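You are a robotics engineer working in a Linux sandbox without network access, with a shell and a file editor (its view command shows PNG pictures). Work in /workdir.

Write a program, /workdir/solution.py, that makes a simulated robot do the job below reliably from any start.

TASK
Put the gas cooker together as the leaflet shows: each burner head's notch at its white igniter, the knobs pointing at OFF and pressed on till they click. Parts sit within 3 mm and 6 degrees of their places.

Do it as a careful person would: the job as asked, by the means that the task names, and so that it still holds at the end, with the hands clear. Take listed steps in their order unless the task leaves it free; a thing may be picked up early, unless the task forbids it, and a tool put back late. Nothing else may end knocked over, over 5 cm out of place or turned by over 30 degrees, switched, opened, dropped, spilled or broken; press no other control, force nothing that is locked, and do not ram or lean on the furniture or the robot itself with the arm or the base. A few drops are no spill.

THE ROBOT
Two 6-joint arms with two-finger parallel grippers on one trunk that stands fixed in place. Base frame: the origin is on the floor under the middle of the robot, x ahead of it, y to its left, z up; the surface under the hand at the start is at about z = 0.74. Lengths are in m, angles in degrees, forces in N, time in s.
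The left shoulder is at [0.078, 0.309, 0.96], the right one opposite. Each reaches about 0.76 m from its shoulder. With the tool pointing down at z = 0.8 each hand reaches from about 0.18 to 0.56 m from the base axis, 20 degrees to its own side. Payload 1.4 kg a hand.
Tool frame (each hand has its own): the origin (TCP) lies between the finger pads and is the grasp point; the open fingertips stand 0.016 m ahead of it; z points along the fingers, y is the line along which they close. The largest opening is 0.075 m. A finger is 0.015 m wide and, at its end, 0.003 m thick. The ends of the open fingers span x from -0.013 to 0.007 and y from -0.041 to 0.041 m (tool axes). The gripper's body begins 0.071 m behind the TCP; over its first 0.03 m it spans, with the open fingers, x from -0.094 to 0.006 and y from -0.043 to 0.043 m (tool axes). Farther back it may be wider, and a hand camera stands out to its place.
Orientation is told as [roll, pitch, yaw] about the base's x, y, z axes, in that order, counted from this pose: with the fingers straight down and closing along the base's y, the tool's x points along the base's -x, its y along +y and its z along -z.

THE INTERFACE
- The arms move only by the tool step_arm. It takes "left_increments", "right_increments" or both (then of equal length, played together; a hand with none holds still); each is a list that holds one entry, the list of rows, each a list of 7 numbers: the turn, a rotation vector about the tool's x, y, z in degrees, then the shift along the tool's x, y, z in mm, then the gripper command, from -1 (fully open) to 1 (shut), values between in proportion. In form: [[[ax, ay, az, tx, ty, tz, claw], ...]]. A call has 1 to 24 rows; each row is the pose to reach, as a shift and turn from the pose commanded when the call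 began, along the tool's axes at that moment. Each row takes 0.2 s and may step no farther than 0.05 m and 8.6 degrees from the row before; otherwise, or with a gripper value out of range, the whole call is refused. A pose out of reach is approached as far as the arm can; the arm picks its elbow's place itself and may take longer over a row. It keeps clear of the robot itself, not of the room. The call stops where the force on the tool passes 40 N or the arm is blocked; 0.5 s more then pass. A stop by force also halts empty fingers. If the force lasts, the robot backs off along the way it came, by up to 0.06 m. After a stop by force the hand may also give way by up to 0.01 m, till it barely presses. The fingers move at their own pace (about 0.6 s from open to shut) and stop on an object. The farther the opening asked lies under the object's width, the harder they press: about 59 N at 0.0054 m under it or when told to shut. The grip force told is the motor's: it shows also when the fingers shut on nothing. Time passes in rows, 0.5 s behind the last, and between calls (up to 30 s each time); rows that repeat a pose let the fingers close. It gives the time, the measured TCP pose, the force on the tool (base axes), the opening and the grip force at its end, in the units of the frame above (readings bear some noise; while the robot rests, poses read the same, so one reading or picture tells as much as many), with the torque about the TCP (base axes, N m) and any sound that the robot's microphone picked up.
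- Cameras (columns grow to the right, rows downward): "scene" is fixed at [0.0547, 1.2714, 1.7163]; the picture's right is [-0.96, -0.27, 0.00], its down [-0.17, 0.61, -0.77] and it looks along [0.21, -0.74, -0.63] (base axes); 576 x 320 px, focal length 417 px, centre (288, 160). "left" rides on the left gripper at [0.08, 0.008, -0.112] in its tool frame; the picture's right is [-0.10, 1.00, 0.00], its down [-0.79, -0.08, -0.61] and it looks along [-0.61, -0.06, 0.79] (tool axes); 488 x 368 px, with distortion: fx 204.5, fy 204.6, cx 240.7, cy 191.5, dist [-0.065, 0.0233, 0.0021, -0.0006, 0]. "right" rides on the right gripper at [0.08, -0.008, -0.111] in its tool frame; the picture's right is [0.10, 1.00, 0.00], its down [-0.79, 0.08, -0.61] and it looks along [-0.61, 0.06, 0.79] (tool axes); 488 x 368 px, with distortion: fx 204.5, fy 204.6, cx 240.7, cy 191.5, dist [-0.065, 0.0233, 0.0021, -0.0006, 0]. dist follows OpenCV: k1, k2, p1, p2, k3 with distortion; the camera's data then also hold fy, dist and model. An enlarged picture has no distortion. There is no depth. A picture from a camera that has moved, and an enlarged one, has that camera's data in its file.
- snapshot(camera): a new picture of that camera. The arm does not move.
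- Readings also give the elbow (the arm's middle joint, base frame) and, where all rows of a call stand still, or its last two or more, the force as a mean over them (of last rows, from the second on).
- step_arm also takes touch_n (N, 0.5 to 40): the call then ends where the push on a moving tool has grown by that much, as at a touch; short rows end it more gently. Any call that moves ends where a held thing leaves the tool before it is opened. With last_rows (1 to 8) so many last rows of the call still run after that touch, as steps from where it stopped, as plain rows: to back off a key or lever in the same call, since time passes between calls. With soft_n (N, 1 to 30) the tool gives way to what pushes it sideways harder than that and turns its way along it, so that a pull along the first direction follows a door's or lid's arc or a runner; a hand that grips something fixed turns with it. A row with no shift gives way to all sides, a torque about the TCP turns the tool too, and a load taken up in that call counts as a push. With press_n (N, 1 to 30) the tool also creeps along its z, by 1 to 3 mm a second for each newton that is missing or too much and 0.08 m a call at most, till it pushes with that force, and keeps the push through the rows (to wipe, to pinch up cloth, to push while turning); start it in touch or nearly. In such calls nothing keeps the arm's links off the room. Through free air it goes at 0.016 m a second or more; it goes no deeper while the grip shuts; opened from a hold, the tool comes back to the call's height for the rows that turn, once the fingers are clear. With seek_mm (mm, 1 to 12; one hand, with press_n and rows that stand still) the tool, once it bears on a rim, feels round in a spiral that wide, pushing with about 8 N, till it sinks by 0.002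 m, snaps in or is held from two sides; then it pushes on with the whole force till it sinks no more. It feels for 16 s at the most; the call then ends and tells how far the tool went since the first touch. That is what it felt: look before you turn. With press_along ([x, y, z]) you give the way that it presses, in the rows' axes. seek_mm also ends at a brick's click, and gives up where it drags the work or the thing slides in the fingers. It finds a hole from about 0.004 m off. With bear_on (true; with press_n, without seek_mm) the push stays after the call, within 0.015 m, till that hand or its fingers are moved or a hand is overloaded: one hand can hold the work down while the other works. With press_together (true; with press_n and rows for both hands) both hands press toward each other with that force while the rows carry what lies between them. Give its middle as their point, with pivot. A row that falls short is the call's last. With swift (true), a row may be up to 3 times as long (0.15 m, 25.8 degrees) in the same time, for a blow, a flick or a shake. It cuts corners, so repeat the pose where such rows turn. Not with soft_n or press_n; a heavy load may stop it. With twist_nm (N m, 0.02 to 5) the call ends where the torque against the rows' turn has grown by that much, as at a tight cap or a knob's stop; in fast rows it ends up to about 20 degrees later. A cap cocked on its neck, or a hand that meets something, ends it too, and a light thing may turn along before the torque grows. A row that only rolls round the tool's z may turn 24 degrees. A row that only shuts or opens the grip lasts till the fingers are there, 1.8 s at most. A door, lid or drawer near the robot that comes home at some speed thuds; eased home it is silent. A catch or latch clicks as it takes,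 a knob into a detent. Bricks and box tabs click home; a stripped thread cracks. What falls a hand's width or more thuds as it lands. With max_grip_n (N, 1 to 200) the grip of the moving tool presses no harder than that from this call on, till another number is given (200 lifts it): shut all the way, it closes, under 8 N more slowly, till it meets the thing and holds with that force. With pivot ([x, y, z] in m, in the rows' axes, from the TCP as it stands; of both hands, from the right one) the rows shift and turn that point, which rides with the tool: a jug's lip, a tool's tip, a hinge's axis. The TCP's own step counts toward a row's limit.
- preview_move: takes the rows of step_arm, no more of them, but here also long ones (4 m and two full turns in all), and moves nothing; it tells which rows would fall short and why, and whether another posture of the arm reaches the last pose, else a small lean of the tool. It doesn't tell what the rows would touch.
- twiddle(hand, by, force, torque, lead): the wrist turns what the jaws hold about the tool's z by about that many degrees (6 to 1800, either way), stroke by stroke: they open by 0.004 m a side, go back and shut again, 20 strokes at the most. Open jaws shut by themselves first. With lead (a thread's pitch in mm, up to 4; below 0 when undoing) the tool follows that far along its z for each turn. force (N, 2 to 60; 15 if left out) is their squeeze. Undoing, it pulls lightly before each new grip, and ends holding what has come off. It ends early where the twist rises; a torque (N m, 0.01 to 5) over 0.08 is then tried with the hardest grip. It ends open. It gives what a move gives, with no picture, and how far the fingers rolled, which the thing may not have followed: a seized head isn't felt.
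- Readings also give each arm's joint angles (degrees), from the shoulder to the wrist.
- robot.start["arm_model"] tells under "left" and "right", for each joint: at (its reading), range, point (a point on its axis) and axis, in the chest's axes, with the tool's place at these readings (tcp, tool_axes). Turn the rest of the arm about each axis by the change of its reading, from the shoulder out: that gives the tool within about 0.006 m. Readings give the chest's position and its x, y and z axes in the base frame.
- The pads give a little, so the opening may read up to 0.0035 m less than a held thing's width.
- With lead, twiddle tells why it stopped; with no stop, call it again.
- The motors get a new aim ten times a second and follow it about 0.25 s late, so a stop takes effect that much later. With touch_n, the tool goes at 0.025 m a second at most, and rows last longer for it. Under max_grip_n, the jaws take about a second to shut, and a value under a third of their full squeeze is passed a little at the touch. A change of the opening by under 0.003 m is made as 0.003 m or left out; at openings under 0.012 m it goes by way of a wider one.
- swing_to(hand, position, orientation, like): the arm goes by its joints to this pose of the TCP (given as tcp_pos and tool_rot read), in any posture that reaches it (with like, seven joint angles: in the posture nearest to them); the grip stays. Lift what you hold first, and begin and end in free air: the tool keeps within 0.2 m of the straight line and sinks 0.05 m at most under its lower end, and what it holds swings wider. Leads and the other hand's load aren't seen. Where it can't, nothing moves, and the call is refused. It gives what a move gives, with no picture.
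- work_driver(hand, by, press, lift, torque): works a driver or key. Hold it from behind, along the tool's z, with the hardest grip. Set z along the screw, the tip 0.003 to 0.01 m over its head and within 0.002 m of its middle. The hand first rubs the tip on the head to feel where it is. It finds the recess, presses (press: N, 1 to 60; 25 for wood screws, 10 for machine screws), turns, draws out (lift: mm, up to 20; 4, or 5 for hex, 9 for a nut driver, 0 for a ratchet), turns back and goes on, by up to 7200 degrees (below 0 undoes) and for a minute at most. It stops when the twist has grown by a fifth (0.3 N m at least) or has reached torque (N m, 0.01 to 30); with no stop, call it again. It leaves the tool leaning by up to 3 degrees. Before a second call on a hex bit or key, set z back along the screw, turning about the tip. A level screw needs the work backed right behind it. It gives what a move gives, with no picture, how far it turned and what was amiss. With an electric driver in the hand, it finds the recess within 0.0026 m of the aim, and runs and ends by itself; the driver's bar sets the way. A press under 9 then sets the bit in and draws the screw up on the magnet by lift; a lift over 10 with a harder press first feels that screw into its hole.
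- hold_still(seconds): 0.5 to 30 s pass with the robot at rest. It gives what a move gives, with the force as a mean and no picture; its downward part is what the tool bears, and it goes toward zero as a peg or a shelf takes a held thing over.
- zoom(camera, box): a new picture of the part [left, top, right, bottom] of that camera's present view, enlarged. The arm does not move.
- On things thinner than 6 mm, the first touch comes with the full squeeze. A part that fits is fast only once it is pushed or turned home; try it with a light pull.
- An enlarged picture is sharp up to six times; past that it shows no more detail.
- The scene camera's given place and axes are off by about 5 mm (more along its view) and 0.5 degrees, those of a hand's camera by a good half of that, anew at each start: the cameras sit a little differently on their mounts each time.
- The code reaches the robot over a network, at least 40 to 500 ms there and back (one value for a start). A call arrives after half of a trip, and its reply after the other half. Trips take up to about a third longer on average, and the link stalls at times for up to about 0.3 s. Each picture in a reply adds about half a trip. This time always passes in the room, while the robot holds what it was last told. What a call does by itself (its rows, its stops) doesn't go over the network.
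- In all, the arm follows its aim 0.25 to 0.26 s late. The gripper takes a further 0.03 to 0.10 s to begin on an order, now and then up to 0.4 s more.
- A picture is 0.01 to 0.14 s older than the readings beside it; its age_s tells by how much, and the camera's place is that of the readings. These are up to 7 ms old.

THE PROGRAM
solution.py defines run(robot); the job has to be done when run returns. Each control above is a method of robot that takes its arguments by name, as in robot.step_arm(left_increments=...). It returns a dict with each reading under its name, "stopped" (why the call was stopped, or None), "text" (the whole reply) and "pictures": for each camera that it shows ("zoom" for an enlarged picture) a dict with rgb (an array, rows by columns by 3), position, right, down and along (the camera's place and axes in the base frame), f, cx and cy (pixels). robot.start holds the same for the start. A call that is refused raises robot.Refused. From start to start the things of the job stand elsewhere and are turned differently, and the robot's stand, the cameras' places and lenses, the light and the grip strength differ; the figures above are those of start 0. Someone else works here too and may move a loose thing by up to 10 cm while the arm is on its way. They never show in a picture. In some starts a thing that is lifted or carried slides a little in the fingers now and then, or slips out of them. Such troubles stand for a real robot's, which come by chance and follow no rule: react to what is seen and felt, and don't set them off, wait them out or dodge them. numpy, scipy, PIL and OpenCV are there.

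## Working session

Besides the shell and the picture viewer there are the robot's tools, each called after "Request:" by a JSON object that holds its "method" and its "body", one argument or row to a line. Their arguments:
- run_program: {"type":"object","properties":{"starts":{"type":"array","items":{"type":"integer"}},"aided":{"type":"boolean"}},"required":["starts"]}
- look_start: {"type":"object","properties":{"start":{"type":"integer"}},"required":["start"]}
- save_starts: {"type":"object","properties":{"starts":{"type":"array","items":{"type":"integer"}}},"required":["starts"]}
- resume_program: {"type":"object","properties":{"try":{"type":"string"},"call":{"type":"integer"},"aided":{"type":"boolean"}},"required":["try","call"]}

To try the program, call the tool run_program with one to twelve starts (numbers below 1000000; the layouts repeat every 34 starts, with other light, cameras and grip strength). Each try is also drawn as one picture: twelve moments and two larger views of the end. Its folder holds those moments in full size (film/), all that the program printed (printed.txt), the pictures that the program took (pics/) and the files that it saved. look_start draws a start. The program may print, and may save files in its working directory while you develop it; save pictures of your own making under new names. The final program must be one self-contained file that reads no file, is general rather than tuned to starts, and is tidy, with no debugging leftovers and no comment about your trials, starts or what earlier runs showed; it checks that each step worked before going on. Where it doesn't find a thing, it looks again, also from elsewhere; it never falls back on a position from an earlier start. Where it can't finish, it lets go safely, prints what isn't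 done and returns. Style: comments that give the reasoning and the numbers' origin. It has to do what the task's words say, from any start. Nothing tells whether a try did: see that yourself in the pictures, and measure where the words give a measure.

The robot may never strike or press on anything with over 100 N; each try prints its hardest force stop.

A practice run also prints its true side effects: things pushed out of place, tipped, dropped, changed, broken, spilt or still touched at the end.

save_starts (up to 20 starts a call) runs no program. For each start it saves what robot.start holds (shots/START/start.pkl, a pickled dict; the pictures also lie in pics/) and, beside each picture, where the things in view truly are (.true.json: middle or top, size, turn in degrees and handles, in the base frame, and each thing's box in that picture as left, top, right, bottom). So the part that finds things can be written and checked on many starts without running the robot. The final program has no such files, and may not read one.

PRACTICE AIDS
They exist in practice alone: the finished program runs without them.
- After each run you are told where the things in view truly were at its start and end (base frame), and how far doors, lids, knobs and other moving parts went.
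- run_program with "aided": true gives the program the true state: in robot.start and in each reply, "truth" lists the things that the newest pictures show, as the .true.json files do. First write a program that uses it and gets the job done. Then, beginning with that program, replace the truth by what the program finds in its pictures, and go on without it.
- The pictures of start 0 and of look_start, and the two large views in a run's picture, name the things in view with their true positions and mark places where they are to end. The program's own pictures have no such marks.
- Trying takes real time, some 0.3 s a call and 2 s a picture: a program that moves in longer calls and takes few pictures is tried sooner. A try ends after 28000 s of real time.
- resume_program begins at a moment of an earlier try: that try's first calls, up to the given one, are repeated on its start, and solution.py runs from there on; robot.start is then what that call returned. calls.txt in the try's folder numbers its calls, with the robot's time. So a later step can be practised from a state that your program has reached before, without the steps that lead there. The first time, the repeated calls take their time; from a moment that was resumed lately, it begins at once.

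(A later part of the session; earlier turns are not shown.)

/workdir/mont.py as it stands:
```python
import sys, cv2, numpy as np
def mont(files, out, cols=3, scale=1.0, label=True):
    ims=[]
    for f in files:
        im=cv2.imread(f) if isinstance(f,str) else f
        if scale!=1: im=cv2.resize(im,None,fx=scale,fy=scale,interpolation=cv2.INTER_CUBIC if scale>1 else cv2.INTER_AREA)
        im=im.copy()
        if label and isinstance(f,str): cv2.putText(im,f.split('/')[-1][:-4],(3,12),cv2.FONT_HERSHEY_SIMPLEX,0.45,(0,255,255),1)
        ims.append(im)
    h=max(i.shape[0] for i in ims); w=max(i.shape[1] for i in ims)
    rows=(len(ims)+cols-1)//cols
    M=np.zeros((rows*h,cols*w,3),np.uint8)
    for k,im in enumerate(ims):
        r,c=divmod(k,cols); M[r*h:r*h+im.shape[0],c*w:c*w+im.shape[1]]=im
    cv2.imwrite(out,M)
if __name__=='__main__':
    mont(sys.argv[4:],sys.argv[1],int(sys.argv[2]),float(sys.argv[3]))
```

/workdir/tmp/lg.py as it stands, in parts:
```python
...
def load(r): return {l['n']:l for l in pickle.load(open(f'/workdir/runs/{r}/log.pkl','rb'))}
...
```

View /workdir/tmp/m.png

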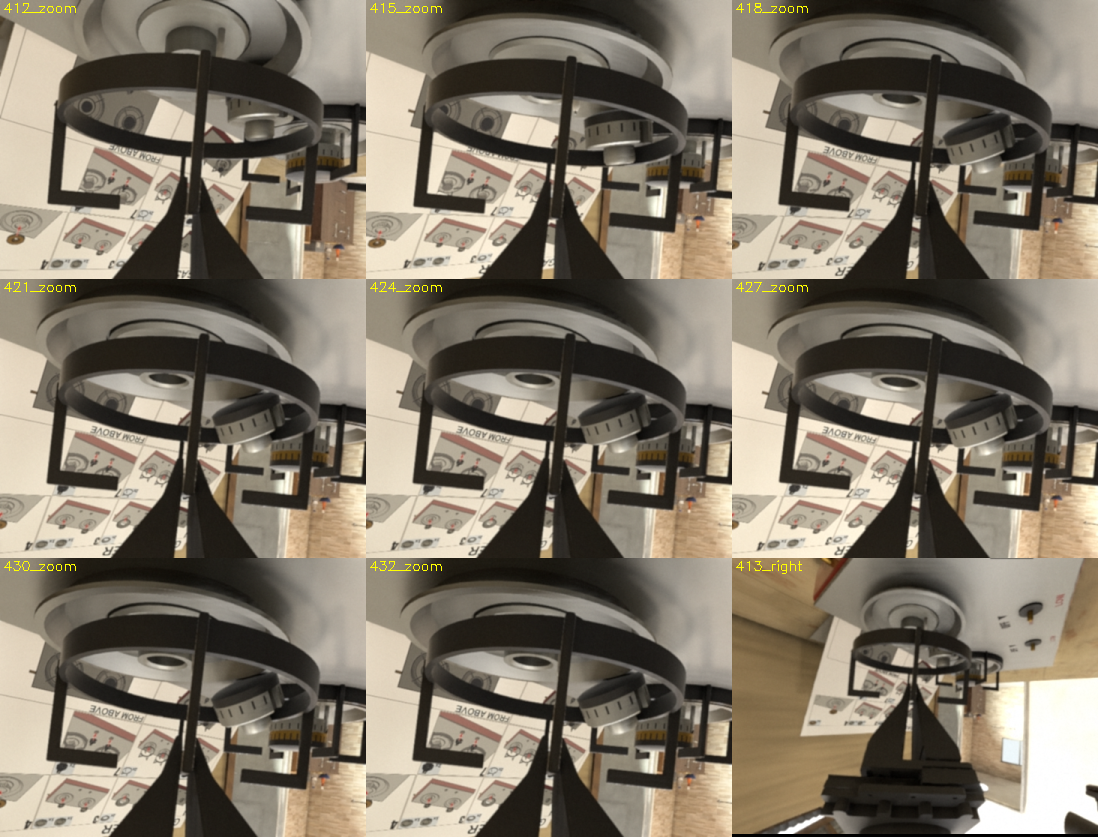

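```bash
cd /workdir && for f in runs/02[01]_*/out.txt; do awk -v f=$(basename $(dirname $f)) '/^pan support (left|right)/{h=$3" lean "$7; w=1} /^   miss/&&w{print f,h,$0; w=0}' $f; done | cut -c1-90; python - <<'E'
import json
for n in ('405_zoom','409_zoom','412_zoom','413_right'):
    j=json.load(open(f'/workdir/runs/022_start7/pics/{n}.json'));print(n,j['position'],j['along'])
E
python mont.py tmp/m.png 3 0.75 runs/022_start7/pics/{402_zoom,405_zoom,409_zoom,398_zoom,399_left,360_zoom}.png
```

```text
020_start1 left lean 34    miss [-5.2 -5.0 55.7|-0.3 1.7 0.4]
020_start1 right lean 24    miss [-2.3 2.0 59.0|-0.3 1.6 0.0]
020_start3 left lean 24    miss [-1.4 -6.8 52.4|-0.9 1.2 -0.3]
020_start3 right lean 34    miss [-9.5 5.9 40.6|0.2 3.2 -0.5]
021_start11 left lean 42    miss [-10.6 -3.0 51.7|-1.2 4.0 0.3]
021_start11 right lean 42    miss [-3.2 -9.0 33.6|-3.3 0.8 -0.2]
021_start12 left lean 0    miss [-1.4 -1.3 59.3|-0.1 -0.4 0.5]
021_start12 right lean 24    miss [-5.7 0.8 48.9|-0.4 1.5 -0.1]
021_start16 left lean 48    miss [-4.9 -5.7 51.4|-1.1 1.7 0.2]
021_start16 right lean 42    miss [-10.1 4.4 49.9|0.3 2.9 -0.6]
021_start24 left lean 55    miss [-9.9 1.8 51.9|0.8 2.3 -1.0]
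021_start24 right lean 50    miss [-8.9 1.6 43.0|0.1 5.6 0.3]
021_start25 left lean 42    miss [-5.6 -2.5 49.4|-1.1 1.3 0.5]
021_start25 left lean 42    miss [-6.6 -4.4 54.3|-1.4 1.3 0.6]
021_start25 left lean 42    miss [-6.5 -3.8 50.4|-1.3 4.1 0.6]
021_start25 left lean 42    miss [-5.3 -3.8 54.8|-1.0 1.1 0.3]
021_start25 left lean 60    miss [-4.0 -2.5 57.2|-0.5 1.1 0.7]
021_start4 left lean 34    miss [-9.7 -2.2 53.1|0.3 2.2 -0.3]
021_start4 left lean 24    miss [-3.1 3.5 56.5|1.5 -0.2 0.4]
021_start6 left lean 50    miss [-6.9 0.2 53.2|0.4 2.3 -1.0]
021_start6 right lean 55    miss [-14.7 3.2 39.3|0.3 4.0 -0.1]
021_start8 left lean 34    miss [-9.3 -2.2 58.2|0.2 1.6 0.3]
021_start8 right lean 0    miss [0.8 -1.3 59.5|-0.0 -0.1 -0.4]
405_zoom [0.58, -0.3356, 0.8388] [0.5467, 0.8327, -0.0881]
409_zoom [0.5747, -0.3336, 0.8194] [0.5393, 0.835, -0.1097]
412_zoom [0.4553, -0.0552, 0.9312] [0.6706, 0.7385, -0.0699]
413_right [0.4553, -0.0552, 0.9312] [0.6706, 0.7386, -0.0699]
```

View /workdir/tmp/m.png

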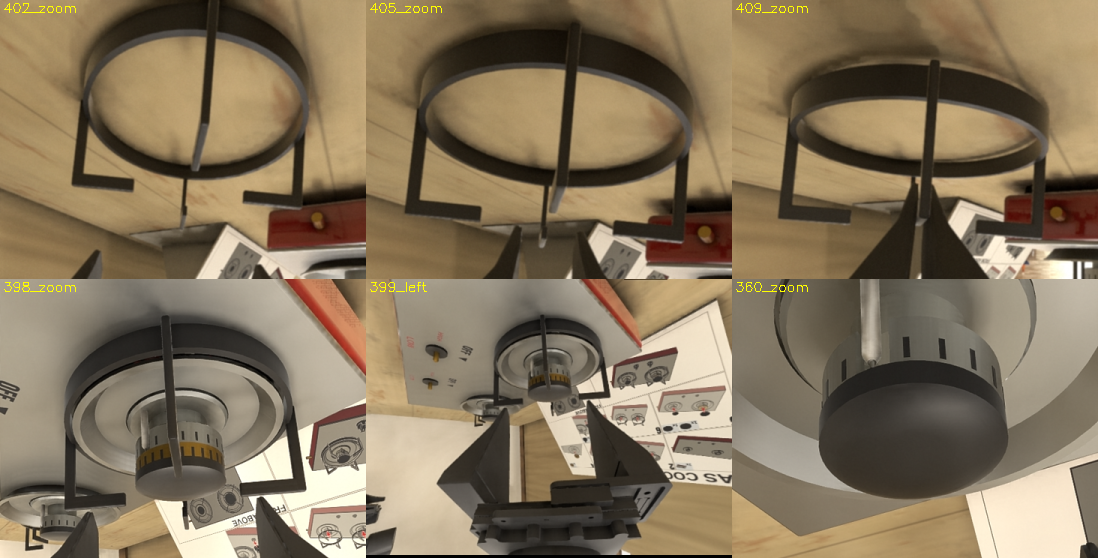

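```bash
cd /workdir; ls; wc -l src/*; cat build.sh; cat dev_solution.py; cat sum.sh o.sh
```

```text
__pycache__
build.sh
dev.py
dev_solution.py
geo.py
harness.py
kin.py
main.py
mont.py
o.sh
pics
runs
shots
solution.py
src
start0
sum.sh
tmp
vis.py
  121 src/a_base.py
  241 src/b_shapes.py
  235 src/c_vision.py
  235 src/d_arm.py
  133 src/e_kinds.py
  156 src/f_world.py
  219 src/g_plan.py
  247 src/h_eyes.py
  298 src/i_job.py
 1885 total
#!/bin/bash
cat /workdir/src/[a-z]_*.py > /workdir/main.py
import sys; sys.path.insert(0,'/workdir')
import harness
run=harness.logged(harness.main.run)
#!/bin/bash
for d in /workdir/runs/$1*; do echo "== $(basename $d)"; grep -E 'cost|SEATED|!!|NOT|looked|^[a-z ]+: |PLAN|may_go False|Error|Stopped' $d/out.txt | sed -E 's/from.*t=/t=/; s/"(left|right) joints allow[^"]*",? ?//g; s/ cost / /; s/ swing 0//; s/ span [0-9]+//; s/SEATED [a-z ]+//; s/\[.heard: snap.\]/snap/; s/ None / /' | cut -c1-${2:-170} | paste -sd' ' | sed 's/  */ /g'; done
#!/bin/bash
# compact view of a run's out.txt
f=$(ls -d /workdir/runs/$1* | head -1)/out.txt
grep -v -E 'see_cooker  q0.(5[5-9]|[6-9])|see_load .* q0.[6-9]|^  File|^    [~^ ]+$' $f | cut -c1-${2:-160}
```

```bash
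cd /workdir; cat src/a_*.py src/b_*.py src/c_*.py
```

```text
"""Put the gas cooker together.

Every thing is known by its outline.  The hand cameras fit these outlines to their pictures, which
gives a thing's pose relative to the camera to a few tenths of a millimetre.  The arms' own readings
are off by up to a centimetre, so they only carry the hand from one look to the next: each grasp and
each placing is steered by what the camera sees of the part and of its seat.

Poses are 4 x 4 matrices, lengths are metres and angles radians; shapes are written in millimetres.
"""
import math
import re
from contextlib import contextmanager, suppress

import cv2
import numpy as np
from scipy.spatial import ConvexHull

cv2.setNumThreads(1)

MM = 0.001
DEG = math.pi / 180
TABLE = 0.74                # height of the table, from the task
HOB = TABLE + 0.0623        # height of the cooker's top sheet
HIGH_UP = TABLE + 0.25      # hands at this height pass over everything
UP = np.array([0.0, 0.0, 1.0])


class Trouble(Exception):
    """A step did not work; the caller looks again and tries anew."""


class Stuck(Exception):
    """There is no way to go on."""


# ---------------------------------------------------------------- poses

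def pose(rotation=None, position=(0, 0, 0)):
    T = np.eye(4)
    if rotation is not None:
        T[:3, :3] = rotation
    T[:3, 3] = position
    return T


def turn(vector):
    return cv2.Rodrigues(np.asarray(vector, float))[0]


def turn_x(a):
    c, s = math.cos(a), math.sin(a)
    return np.array([[1, 0, 0], [0, c, -s], [0, s, c]])


def turn_y(a):
    c, s = math.cos(a), math.sin(a)
    return np.array([[c, 0, s], [0, 1, 0], [-s, 0, c]])


def turn_z(a):
    c, s = math.cos(a), math.sin(a)
    return np.array([[c, -s, 0], [s, c, 0], [0, 0, 1]])


def inverse(T):
    return pose(T[:3, :3].T, -T[:3, :3].T @ T[:3, 3])


def carried(T, points):
    return np.asarray(points, float) @ T[:3, :3].T + T[:3, 3]


def from_vector(x):
    """The pose with shift x[:3] and rotation vector x[3:]."""
    return pose(turn(x[3:]), x[:3])


def to_vector(T):
    R = T[:3, :3]
    axis = np.array([R[2, 1] - R[1, 2], R[0, 2] - R[2, 0], R[1, 0] - R[0, 1]]) / 2
    sine = np.linalg.norm(axis)
    return np.r_[T[:3, 3], axis * math.atan2(sine, (np.trace(R) - 1) / 2) / max(sine, 1e-12)]


def between(A, B):
    """B as seen from A, as a vector."""
    return to_vector(inverse(A) @ B)


def flat(x, y, z, yaw=0.0):
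    return pose(turn_z(yaw), (x, y, z))


def yaw_of(T):
    return math.atan2(T[1, 0] - T[0, 1], T[0, 0] + T[1, 1])


def tilt_of(T):
    return math.acos(min(1.0, T[2, 2]))


def shifted(T, shift):
    return pose(T[:3, :3], T[:3, 3] + shift)


def raised(T, height):
    return shifted(T, height * UP)


def hand_down(heading, lean=0.0):
    """Fingers down, the camera behind them as seen along `heading`, their tips leaning ahead."""
    return turn_z(heading) @ turn_y(math.pi - lean)


def grid(reach, step):
    """Level shifts that fill a disc."""
    n = int(reach / step + 0.5)
    x, y = np.mgrid[-n:n + 1, -n:n + 1].reshape(2, -1) * step
    return np.c_[x, y, 0 * x][np.hypot(x, y) < reach + step / 2]


# ---------------------------------------------------------------- shapes

class Shape:
    """Edges that show in a picture, and solids that hide edges and stand in the hand's way."""

    def __init__(self):
        self.arcs, self.lines, self.sides, self.tubes, self.hulls = [], [], [], [], []

    def arc(self, radius, z, centre=(0, 0), gap=0.0, weight=1.0):
        """A level circle, left open for `gap` to each side of its -y."""
        self.arcs.append((np.array([*centre, z]) * MM, radius * MM, gap, weight))

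    def path(self, *points, weight=1.0, key=False):
        """Straight edges; those marked `key` tell how the thing is turned."""
        points = np.array(points, float) * MM
        self.lines += [(a, b, weight, key) for a, b in zip(points, points[1:])]

    def tube(self, radius, low, high, centre=(0, 0), bore=0.0, weight=1.0):
        """An upright cylinder; with a weight, its two side outlines count as edges."""
        self.tubes.append(np.array([*centre, bore, radius, low, high]) * MM)
        if weight:
            self.sides.append((np.array(centre) * MM, radius * MM, low * MM, high * MM, weight))

    def solid(self, corners):
        planes = ConvexHull(np.array(corners, float) * MM).equations
        self.hulls.append(np.unique(planes.round(7), axis=0))

    def box(self, low, high, yaw=0.0):
        self.solid([turn_z(yaw) @ (x, y, z) for x in (low[0], high[0])
                    for y in (low[1], high[1]) for z in (low[2], high[2])])

    def sample(self, eye, step):
        """Rows of point (3), direction (3), weight and key, `step` apart along all edges."""
        def spread(length):
            n = max(1, round(length / step))
            return (np.arange(n) + 0.5) / n

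        rows = [np.zeros((0, 8))]
        for centre, radius, gap, weight in self.arcs:
            span = 2 * (math.pi - gap)
            a = gap - math.pi / 2 + span * spread(radius * span)
            c, s, o = np.cos(a), np.sin(a), 0 * a
            rows.append(np.column_stack([centre + radius * np.column_stack([c, s, o]), -s, c, o, o + weight, o]))
        lines = list(self.lines)
        for centre, radius, low, high, weight in self.sides:
            dx, dy = eye[:2] - centre
            if math.hypot(dx, dy) > 1.1 * radius:
                for side in (-1, 1):
                    a = math.atan2(dy, dx) + side * math.acos(radius / math.hypot(dx, dy))
                    foot = np.array([centre[0] + radius * math.cos(a), centre[1] + radius * math.sin(a), low])
                    lines.append((foot, foot + (high - low) * UP, weight, False))
        for a, b, weight, key in lines:
            length = np.linalg.norm(b - a)
            t = spread(length)[:, None]
            rows.append(np.hstack([a + t * (b - a), 0 * t + [*(b - a) / length, weight, key]]))
        return np.vstack(rows)

    def hides(self, points, eye, grow):
        """Which points lie behind the solids, grown by `grow`, as seen from the eye."""
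        ray = eye - points
        hidden = np.zeros(len(points), bool)
        rise = np.where(np.abs(ray[:, 2]) < 1e-9, 1e-9, ray[:, 2])
        run = (ray[:, :2] ** 2).sum(1) + 1e-12
        for x, y, bore, radius, low, high in self.tubes:
            a, b = (low - grow - points[:, 2]) / rise, (high + grow - points[:, 2]) / rise
            enter, leave = np.maximum(np.minimum(a, b), 0), np.minimum(np.maximum(a, b), 1)
            start = points[:, :2] - (x, y)
            nearest = np.clip(-(start * ray[:, :2]).sum(1) / run, enter, leave)
            r = np.linalg.norm(start + np.array([nearest, enter, leave])[..., None] * ray[:, :2], axis=2)
            hidden |= (leave > enter) & (r[0] < radius + grow) & (r[1:].max(0) > (bore - grow if bore else -1))
        for planes in self.hulls:
            rate = ray @ planes[:, :3].T
            rate[np.abs(rate) < 1e-12] = 1e-12
            t = (grow - points @ planes[:, :3].T - planes[:, 3]) / rate
            hidden |= np.where(rate < 0, t, 0).max(1, initial=0) < np.where(rate > 0, t, 1).min(1, initial=1)
        return hidden

    def gaps(self, points):
        """A lower bound of each point's distance from the solids."""
        gap = np.full(len(points), 1.0)
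        for x, y, bore, radius, low, high in self.tubes:
            r = np.hypot(points[:, 0] - x, points[:, 1] - y)
            across = np.maximum(r - radius, bore - r) if bore else r - radius
            gap = np.minimum(gap, np.maximum(across, np.maximum(points[:, 2] - high, low - points[:, 2])))
        for planes in self.hulls:
            gap = np.minimum(gap, (points @ planes[:, :3].T + planes[:, 3]).max(1))
        return gap


# All sizes below were measured in enlarged pictures of the things themselves.
# The cooker's frame: middle of the top sheet, +y from the knobs to the burners (toward OFF).
LARGE, SMALL = (-102.0, 39.5), (102.0, 39.5)            # the burners' axes
SPINDLES = (-46.0, -86.5), (46.0, -86.5)
HALF_X, HALF_Y = 196.2, 124.7


def cooker_shape():
    s = Shape()
    x, y = HALF_X, HALF_Y
    s.path((-x, -y, 0), (x, -y, 0), (x, y, 0), (-x, y, 0), (-x, -y, 0), weight=0.4)
    s.box((-x, -y, -62), (x, y, 0))
    s.box((x, 62, -30), (x + 31, 78, -14))              # the gas pipe
    for centre, cup, igniter in ((LARGE, 20, 28), (SMALL, 16, 22)):
        mouth = cup - 3.6
        for radius, z, weight in ((34, 0, 0.5), (34, 4, 1), (32, 6, 1), (cup, 6, 0.5), (cup, 20, 1),
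                                  (mouth, 20, 1), (mouth - 1.5, 18.5, 1)):
            s.arc(radius, z, centre, weight=weight)
        s.tube(34, 0, 4, centre)
        s.tube(32, 0, 6, centre, weight=0)
        s.tube(cup, 6, 20, centre, bore=mouth)
        s.tube(mouth, 0, 18.5, centre, bore=mouth - 1.5, weight=0)
        s.tube(2.25, 6, 28, (centre[0], centre[1] - igniter))
        s.tube(1.0, 28, 33, (centre[0], centre[1] - igniter), weight=0)
    for x, y in SPINDLES:
        for radius, z in ((11, 0), (11, 3), (1.8, 14.5)):
            s.arc(radius, z, (x, y))
        s.tube(11, 0, 3, (x, y), weight=0)
        s.tube(2.8, 3, 12.5, (x, y))
        s.path((x, y + 22, 0), (x + 4.45, y + 33, 0), (x - 4.45, y + 33, 0), (x, y + 22, 0))
    return s


def tray_shape():
    s = Shape()
    for radius, z, weight in ((68, 14, 1), (63.4, 14, 1), (54.5, 3, 1), (34.6, 3, 1), (34.6, 0, 0.5)):
        s.arc(radius, z, weight=weight)
    s.tube(54.5, 0, 3, bore=34.6, weight=0)
    for bore, radius, low, high in ((57, 59.5, 3, 6), (60.2, 62.5, 7, 10), (63.4, 66.5, 11.5, 14)):
        s.tube(radius, low, high, bore=bore, weight=0)  # the sloping wall, in steps
    return s


def head_shape(radius, mouth, notch, spigot):
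    """The notch is at -y."""
    s = Shape()
    gap = math.asin(notch / radius)
    rim, back = -radius * math.cos(gap), 4.4 - radius
    s.arc(radius, 26, gap=gap)
    s.arc(radius, 13, gap=gap, weight=0.5)
    s.arc(mouth, 26)
    s.arc(mouth - 1.2, 24.8)
    s.arc(mouth - 1.2, 19, weight=0.5)
    for z in (13, 26):
        s.path((-notch, rim, z), (-notch, back, z), (notch, back, z), (notch, rim, z), weight=2, key=True)
    s.tube(radius, 13, 26, bore=mouth)
    s.tube(mouth, 13, 24.8, bore=mouth - 1.2, weight=0)
    s.tube(mouth, 13, 19, weight=0)
    s.tube(spigot, 1, 13, weight=0.5)
    s.arc(spigot, 1, weight=0.5)
    return s


def ring_shape():
    s = Shape()
    for radius, z, weight in ((29, 15, 1), (29, 6, 0.5), (13.1, 15, 1), (11.9, 13.8, 1), (11.9, 0, 0.3)):
        s.arc(radius, z, weight=weight)
    s.tube(29, 6, 15, bore=13.1)
    s.tube(17.3, 0, 13.8, bore=11.9, weight=0)
    return s


def cap_shape(radius):
    s = Shape()
    s.arc(radius, 11)
    s.arc(radius, 5)
    s.tube(radius, 5, 11)
    s.tube(radius * 0.5, 0, 13, weight=0)
    return s


def support_shape():
    """The four arms lie along x and y."""
    s = Shape()
    for radius in (73, 69.6):
        s.arc(radius, 0)
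        s.arc(radius, 12)
    s.tube(73, 0, 12, bore=69.6, weight=0)
    profile = (78, 0), (78, 59), (37.4, 59), (37.4, 50.5), (71.6, 50.5), (71.6, 12)
    for yaw in np.arange(4) * 90 * DEG:
        s.box((71.6, -1.55, 0), (78, 1.55, 59), yaw)
        s.box((37.4, -1.55, 50.5), (78, 1.55, 59), yaw)
        for y in (-1.55, 1.55):
            s.path(*[turn_z(yaw) @ (x, y, z) for x, z in profile], key=True)
    return s


def knob_shape():
    """The white line is at +y."""
    s = Shape()
    s.arc(17, 9)
    s.arc(18, 0)
    s.tube(17, 0, 9, weight=0)
    s.solid([(x * a, y * b, z) for x in (-1, 1) for y in (-1, 1)
             for a, b, z in ((5.5, 15.2, 9), (3.7, 17, 9), (5.5, 15.2, 19.2), (3.7, 17, 19.2), (3.7, 15.2, 21))])
    s.path(*[(x, y, 21.2) for x, y in ((-1.07, 3.94), (-1.07, 16.57), (1.07, 16.57), (1.07, 3.94), (-1.07, 3.94))],
           weight=2, key=True)
    return s


# A finger in the tool's frame: x, z and how thick it is there.  The first row is the corner of
# its tip on the camera's side, which is the lowest point of a hand that leans.
FINGER = np.array([(6.5, 16, 3.1), (-6, 16, 3.1), (-26, -11.5, 7.8), (7, -11.5, 7.8),
                   (8.3, -54, 24.4), (-58, -54, 24.4), (-92, -71, 30), (8.3, -71, 30)])
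TIP = np.array([FINGER[0, 0], 0, FINGER[0, 1]]) * MM


def finger_edges(width):
    """The outlines of the fingers that their own camera sees."""
    s = Shape()
    half = width / MM / 2
    for side in (-1, 1):
        for chain in (((6.6, 3.1, 15.8), (7, 7.8, -11.5), (8.3, 24.4, -54)),
                      ((6.5, 0.2, 16), (-6, 0, 15.3), (-38.4, 0.7, -28.5))):
            s.path(*[(x, side * (half + y), z) for x, y, z in chain])
    return s


def hand_shape(width):
    """What of the hand hides things from its own camera."""
    s = Shape()
    half = width / MM / 2
    for side in (-1, 1):
        for rows in (FINGER[:4], FINGER[2:6], FINGER[4:]):
            s.solid([(x, side * (half + y), z) for x, z, thick in rows for y in (0, thick)])
    s.box((-95, -70, -110), (8, 70, -68))
    return s


def hand_points(width):
    """Points all over the fingers, the gripper's body and the camera, to keep clear of things."""
    rim = [a + t * (b - a) for a, b in zip(FINGER[[1, 1, 0, 2, 3, 5, 4]], FINGER[[0, 2, 3, 5, 4, 6, 7]])
           for t in np.linspace(0, 1, 5)]
    points = [(x, side * (width / MM / 2 + y), z) for x, z, thick in rim for y in (0, thick) for side in (-1, 1)]
    points += [(x, y, z) for x in (-94, -44, 6) for y in (-43, 0, 43) for z in (-71, -101)]
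    points += [turn_z(a) @ (r, 0, z) - (44, 0, 0) for r, z in ((43, -120), (43, -140), (31, -170), (31, -205))
               for a in np.arange(8) * 45 * DEG]
    points += [(x, y, z) for x, z in ((91, -105), (103, -123), (84, -141), (69, -122)) for y in (-23, 0, 23)]
    points += [(x, 0, -118) for x in (20, 35, 50)]
    return np.array(points) * MM


# ---------------------------------------------------------------- fitting shapes to pictures

def read_image(image, where):
    where = where.astype(np.float32)
    return cv2.remap(image, where[..., 0], where[..., 1], cv2.INTER_LINEAR, borderMode=cv2.BORDER_REPLICATE)


class View:
    """One picture.  Poses given to it are in its camera's frame."""

    def __init__(self, picture):
        self.image = cv2.GaussianBlur(picture["rgb"].astype(np.float32), (0, 0), 0.8)
        self.size = np.array(self.image.shape[1::-1])
        self.focal = np.array([picture["f"], picture.get("fy", picture["f"])], np.float32)
        self.dist = picture.get("dist")
        # An enlarged picture counts from the corner of its first pixel, a plain one from the middle.
        self.centre = np.array([picture["cx"], picture["cy"]], np.float32) - (0.5 if self.dist is None else 0)
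        left, _, right = np.linalg.svd(np.c_[picture["right"], picture["down"], picture["along"]])
        self.told = pose(left @ right, picture["position"])
        grain = self.image - cv2.GaussianBlur(self.image, (0, 0), 1.5)
        self.noise = max(0.25, 1.5 * float(np.median(np.abs(grain[::2, ::2]))))
        self.fresh = np.ones(self.image.shape[:2], np.float32)  # 0 where an edge is accounted for
        self.ridges, self.maps = None, {}

    def project(self, points):
        depth = np.maximum(points[..., 2], 1e-3)
        x, y = points[..., 0] / depth, points[..., 1] / depth
        if self.dist is not None:
            k1, k2, p1, p2, _ = self.dist
            r2 = x * x + y * y
            k = 1 + r2 * (k1 + k2 * r2)
            x, y = x * k + 2 * p1 * x * y + p2 * (r2 + 2 * x * x), y * k + p1 * (r2 + 2 * y * y) + 2 * p2 * x * y
        return np.stack([x, y], -1) * self.focal + self.centre

    def inside(self, pixels, margin=3):
        return np.all((pixels > margin) & (pixels < self.size - 1 - margin), axis=-1)

    def across(self, rows, T):
        """For edge rows at pose T: camera points, pixels, picture normals, and foreshortening."""
        points = carried(T, rows[:, :3])
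        pixels = self.project(points)
        along = self.project(points + 1e-4 * rows[:, 3:6] @ T[:3, :3].T) - pixels
        length = np.linalg.norm(along, axis=1) + 1e-12
        normals = np.column_stack([-along[:, 1], along[:, 0]]) / length[:, None]
        return points, pixels, normals, length * 1e4 * points[:, 2] / self.focal[0]

    def outline(self, members, T, blockers=(), spacing=4):
        """The edge rows of a group of (shape, pose in the group) that should show, the group at T.

        Blockers are (shape, pose, margin); the margin covers the doubt about where they are."""
        groups = []
        for shape, place in members:
            eye = inverse(T @ place)[:3, 3]
            rows = shape.sample(eye, spacing * np.linalg.norm(eye) / self.focal[0])
            rows[:, :3], rows[:, 3:6] = carried(place, rows[:, :3]), rows[:, 3:6] @ place[:3, :3].T
            groups.append(rows)
        rows = np.vstack(groups)
        points, pixels, _, shown = self.across(rows, T)
        rows[:, 6] *= np.minimum(shown, 1)
        keep = (shown > 0.2) & self.inside(pixels) & (points[:, 2] > 0.02)
        rows, points = rows[keep], points[keep]
        for shape, place, margin in [(s, T @ p, -0.2 * MM) for s, p in members] + list(blockers):
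            back = inverse(place)
            keep = ~shape.hides(carried(back, points), back[:3, 3], margin)
            rows, points = rows[keep], points[keep]
        return rows

    def edges(self, pixels, normals, reach):
        """The offset and strength (0 to 1) of the likeliest edge along each normal.

        Only sharp steps that run along the expected edge count, which leaves out shadows and grain."""
        half = math.ceil(reach) + 4
        steps = np.arange(-half, half + 1.0)
        line = pixels[:, None] + steps[None, :, None] * normals[:, None]
        along = np.column_stack([normals[:, 1], -normals[:, 0]])[:, None]
        a, b, c = (read_image(self.image, line + o * along) for o in (-1.5, 0, 1.5))
        mean = (a + b + c) / 3
        slope = np.sqrt(((mean[:, 2:] - mean[:, :-2]) ** 2).mean(2)) / 2
        askew = np.sqrt(((a - c) ** 2).mean(2))[:, 4:-4] / 3
        peak, before, after = slope[:, 3:-3], slope[:, 2:-4], slope[:, 4:-2]
        ridge = peak - np.minimum.reduce([slope[:, :-6], slope[:, 1:-5], slope[:, 5:-1], slope[:, 6:]])
        good = (peak >= before) & (peak > after) & (ridge > 1.5 * self.noise) & (askew < 0.6 * peak)
        strength = good * ridge / (np.abs(ridge) + 5 * self.noise) * read_image(self.fresh, line[:, 4:-4])
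        offset = steps[4:-4] + np.clip(0.5 * (before - after) / np.minimum(before - 2 * peak + after, -1e-6), -0.5, 0.5)
        best = np.arange(len(pixels)), np.argmax(strength * np.exp(-2 * (offset / reach) ** 2), 1)
        return offset[best], strength[best]

    def strike(self, members, T):
        """Let the edges that lie within a millimetre of a known group's outline count no more."""
        points, pixels, normals, _ = self.across(self.outline(members, T, spacing=1.5), T)
        offset, strength = self.edges(pixels, normals, max(2, MM * self.focal[0] / points[:, 2].mean()))
        for x, y in (pixels + offset[:, None] * normals)[strength > 0.1]:
            cv2.circle(self.fresh, (round(x), round(y)), 2, 0, -1)
        self.ridges, self.maps = None, {}

    def edge_maps(self, slack):
        """For 12 directions, how well an edge within `slack` pixels agrees, less the clutter there."""
        if self.ridges is None:
            gx, gy = (cv2.Sobel(self.image, cv2.CV_32F, *order) / 8 for order in ((1, 0), (0, 1)))
            a, b = (gx * gx - gy * gy).mean(2), (2 * gx * gy).mean(2)
            angle = 0.5 * np.arctan2(cv2.GaussianBlur(b, (0, 0), 1), cv2.GaussianBlur(a, (0, 0), 1))
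            slope = np.hypot(a, b) ** 0.5
            pixels = np.stack(np.meshgrid(*map(np.arange, self.size)), -1).astype(np.float32)
            normals = np.stack([np.cos(angle), np.sin(angle)], -1)
            beside = [read_image(slope, pixels + o * normals) for o in (-1, 1, -2, 2, -3, 3)]
            ridge = slope - np.minimum.reduce(beside[2:])
            good = (slope >= beside[0]) & (slope >= beside[1]) & (ridge > 2 * self.noise)
            strength = good * ridge / (np.abs(ridge) + 8 * self.noise) * self.fresh
            self.ridges = [strength * np.maximum(np.cos(2 * angle - k * math.pi / 6), 0) ** 4 for k in range(12)]
        if slack not in self.maps:
            disc = cv2.getStructuringElement(cv2.MORPH_ELLIPSE, (2 * round(0.7 * slack) + 1,) * 2)
            maps = np.array([cv2.GaussianBlur(cv2.dilate(r, disc), (0, 0), 0.45 * slack) for r in self.ridges])
            maps -= 0.7 * maps.mean(0)
            maps[:, [0, -1]] = maps[:, :, [0, -1]] = 0
            self.maps[slack] = maps
        return self.maps[slack]

    def scores(self, rows, T, shifts, slack):
        """How well the edge rows agree with the picture, at T moved by each shift of its own frame."""
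        if len(rows) < 4:
            return np.zeros(len(shifts))
        points, _, normals, _ = self.across(rows, T)
        direction = np.round(np.arctan2(normals[:, 1], normals[:, 0]) * 12 / math.pi).astype(int) % 12
        maps, result = self.edge_maps(slack), []
        for part in np.array_split(shifts @ T[:3, :3].T, 1 + len(shifts) * len(rows) // 100000):
            pixels = self.project(points.astype(np.float32) + part[:, None].astype(np.float32))
            pixels = np.clip(np.rint(pixels), 0, self.size - 1).astype(int)
            result.append(maps[direction, pixels[..., 1], pixels[..., 0]] @ rows[:, 6] / rows[:, 6].sum())
        return np.concatenate(result)

    def equations(self, rows, T, reach):
        """How the pose moves each edge point across its edge, how far it should, and with what weight."""
        points, pixels, normals, _ = self.across(rows, T)
        offset, strength = self.edges(pixels, normals, reach)
        rate = np.column_stack([((self.project(points + 1e-5 * axis) - pixels) * normals).sum(1) * 1e5
                                for axis in T[:3, :3].T])
        return np.hstack([rate, np.cross(rows[:, :3], rate)]), offset, strength, rows[:, 6]


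class Sighting:
    """A fitted pose with its covariance.

    quality, keyed: the shares of the outline, and of its key edges, that lie on edges of the picture;
    length, key_length: how much of each is in sight."""

    def __init__(self, place, covariance=None, quality=0.0, keyed=0.0, length=0.0, key_length=0.0):
        self.place, self.covariance, self.quality, self.keyed = place, covariance, quality, keyed
        self.length, self.key_length = length, key_length

    @property
    def key_missed(self):
        """The key edges should show, but do not."""
        return self.key_length > 6 and self.keyed < 0.3


def fit(views, members, start, prior, doubt, blockers=(), reaches=(8, 6, 4, 3, 2, 2)):
    """Pull a group's outline onto the edges of pictures taken from one spot.

    `doubt` holds the standard deviations of `prior` along and about the group's own axes."""
    T, stiffness = start, np.diag(np.asarray(doubt, float) ** -2)
    for i, reach in enumerate(reaches):
        if i % 3 == 0:
            outlines = [view.outline(members, T, blockers) for view in views]
        if sum(map(len, outlines)) < 12:
            return Sighting(T)
        found = [view.equations(rows, T, reach) for view, rows in zip(views, outlines) if len(rows)]
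        rate, offset, strength, weight = (np.concatenate(column) for column in zip(*found))
        step, home = np.zeros(6), between(T, prior)
        for power in (1, 2, 2, 2):                      # points far from their edge count less and less
            miss = (offset - rate @ step) / max(0.5, reach / 4)
            w = weight * strength / (1 + miss ** 2) ** power / max(1, reach / 2) ** 2
            normal = rate.T @ (rate * w[:, None]) + stiffness
            step = np.linalg.solve(normal, rate.T @ (w * offset) + stiffness @ home)
        T = T @ from_vector(step)
    on_edge = np.minimum(2 * strength, 1) * np.exp(-0.5 * ((offset - rate @ step) / 0.8) ** 2)
    key = weight * np.vstack(outlines)[:, 7]
    return Sighting(T, np.linalg.inv(normal), weight @ on_edge / weight.sum(), key @ on_edge / (key.sum() + 3),
                    weight.sum(), key.sum())


def search(views, members, prior, doubt, blockers=(), reach=0.008, yaws=(0.0,), tries=2):
    """Scan the first view for the group within `reach` of the prior, then fit the best matches."""
    view = views[0]
    pixel = np.linalg.norm(prior[:3, 3]) / view.focal[0]
    slack = int(np.clip(reach / pixel / 10, 3, 8))
    shifts = grid(reach, slack * pixel)
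    if abs(view.told[2, :3] @ prior[:3, 2]) < 0.9:      # what lies on its side is still sought on the level
        shifts = shifts @ view.told[:3, :3] @ prior[:3, :3]
    starts = []
    for yaw in yaws:
        T = prior @ flat(0, 0, 0, yaw)
        scores = view.scores(view.outline(members, T, blockers, 8), T, shifts, slack)
        for _ in range(tries):
            best = np.argmax(scores)
            starts.append((scores[best], T @ pose(position=shifts[best])))
            scores[np.linalg.norm(shifts - shifts[best], axis=1) < 2.5 * slack * pixel] = -1
    starts.sort(key=lambda start: -start[0])
    reaches = (2 * slack, 1.6 * slack, 1.3 * slack, 8, 6, 4, 3, 2, 2)
    best = Sighting(prior)
    for _, T in starts[:tries]:
        seen = fit(views, members, T, T, doubt, blockers, sorted(reaches, reverse=True))
        best = max(best, seen, key=lambda s: s.quality)
        if best.quality > 0.7:
            break
    return best


def find_turn(view, shape, T, period):
    """The pose turned about its own axis to where the key edges agree best with the picture."""
    eye = inverse(T)[:3, 3]
    rows = shape.sample(eye, 4 * np.linalg.norm(eye) / view.focal[0])
    rows = rows[rows[:, 7] > 0]
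    poses = [T @ flat(0, 0, 0, yaw) for yaw in np.arange(-period / 2, period / 2, 2 * DEG)]
    return max(poses, key=lambda P: view.scores(rows, P, np.zeros((1, 3)), 4)[0])


def locate(view, kind, prior, doubt, blockers, reach, turn_known=True, tries=13):
    """Find a part within `reach` of the prior, and how it is turned.

    A poor match is tried anew from other heights and tilts."""
    best = Sighting(prior)
    nudges = [np.zeros(6)] + [k * s * doubt[i] * np.eye(6)[i] for k in (1.5, 3) for i in (2, 3, 4) for s in (1, -1)]
    for nudge in nudges[:tries]:
        seen = search([view], kind.members, prior @ from_vector(nudge), doubt, blockers, reach)
        if kind.folds and not (turn_known and seen.keyed > 0.5):
            T = find_turn(view, kind.shape, seen.place, 2 * math.pi / kind.folds)
            turned = fit([view], kind.members, T, T, doubt, blockers)
            if turned.keyed > (max(seen.keyed + 0.15, 0.3) if turn_known else seen.keyed):
                seen = turned
        best = max(best, seen, key=lambda s: s.quality)
        if best.quality > 0.6:
            break
    return best
```

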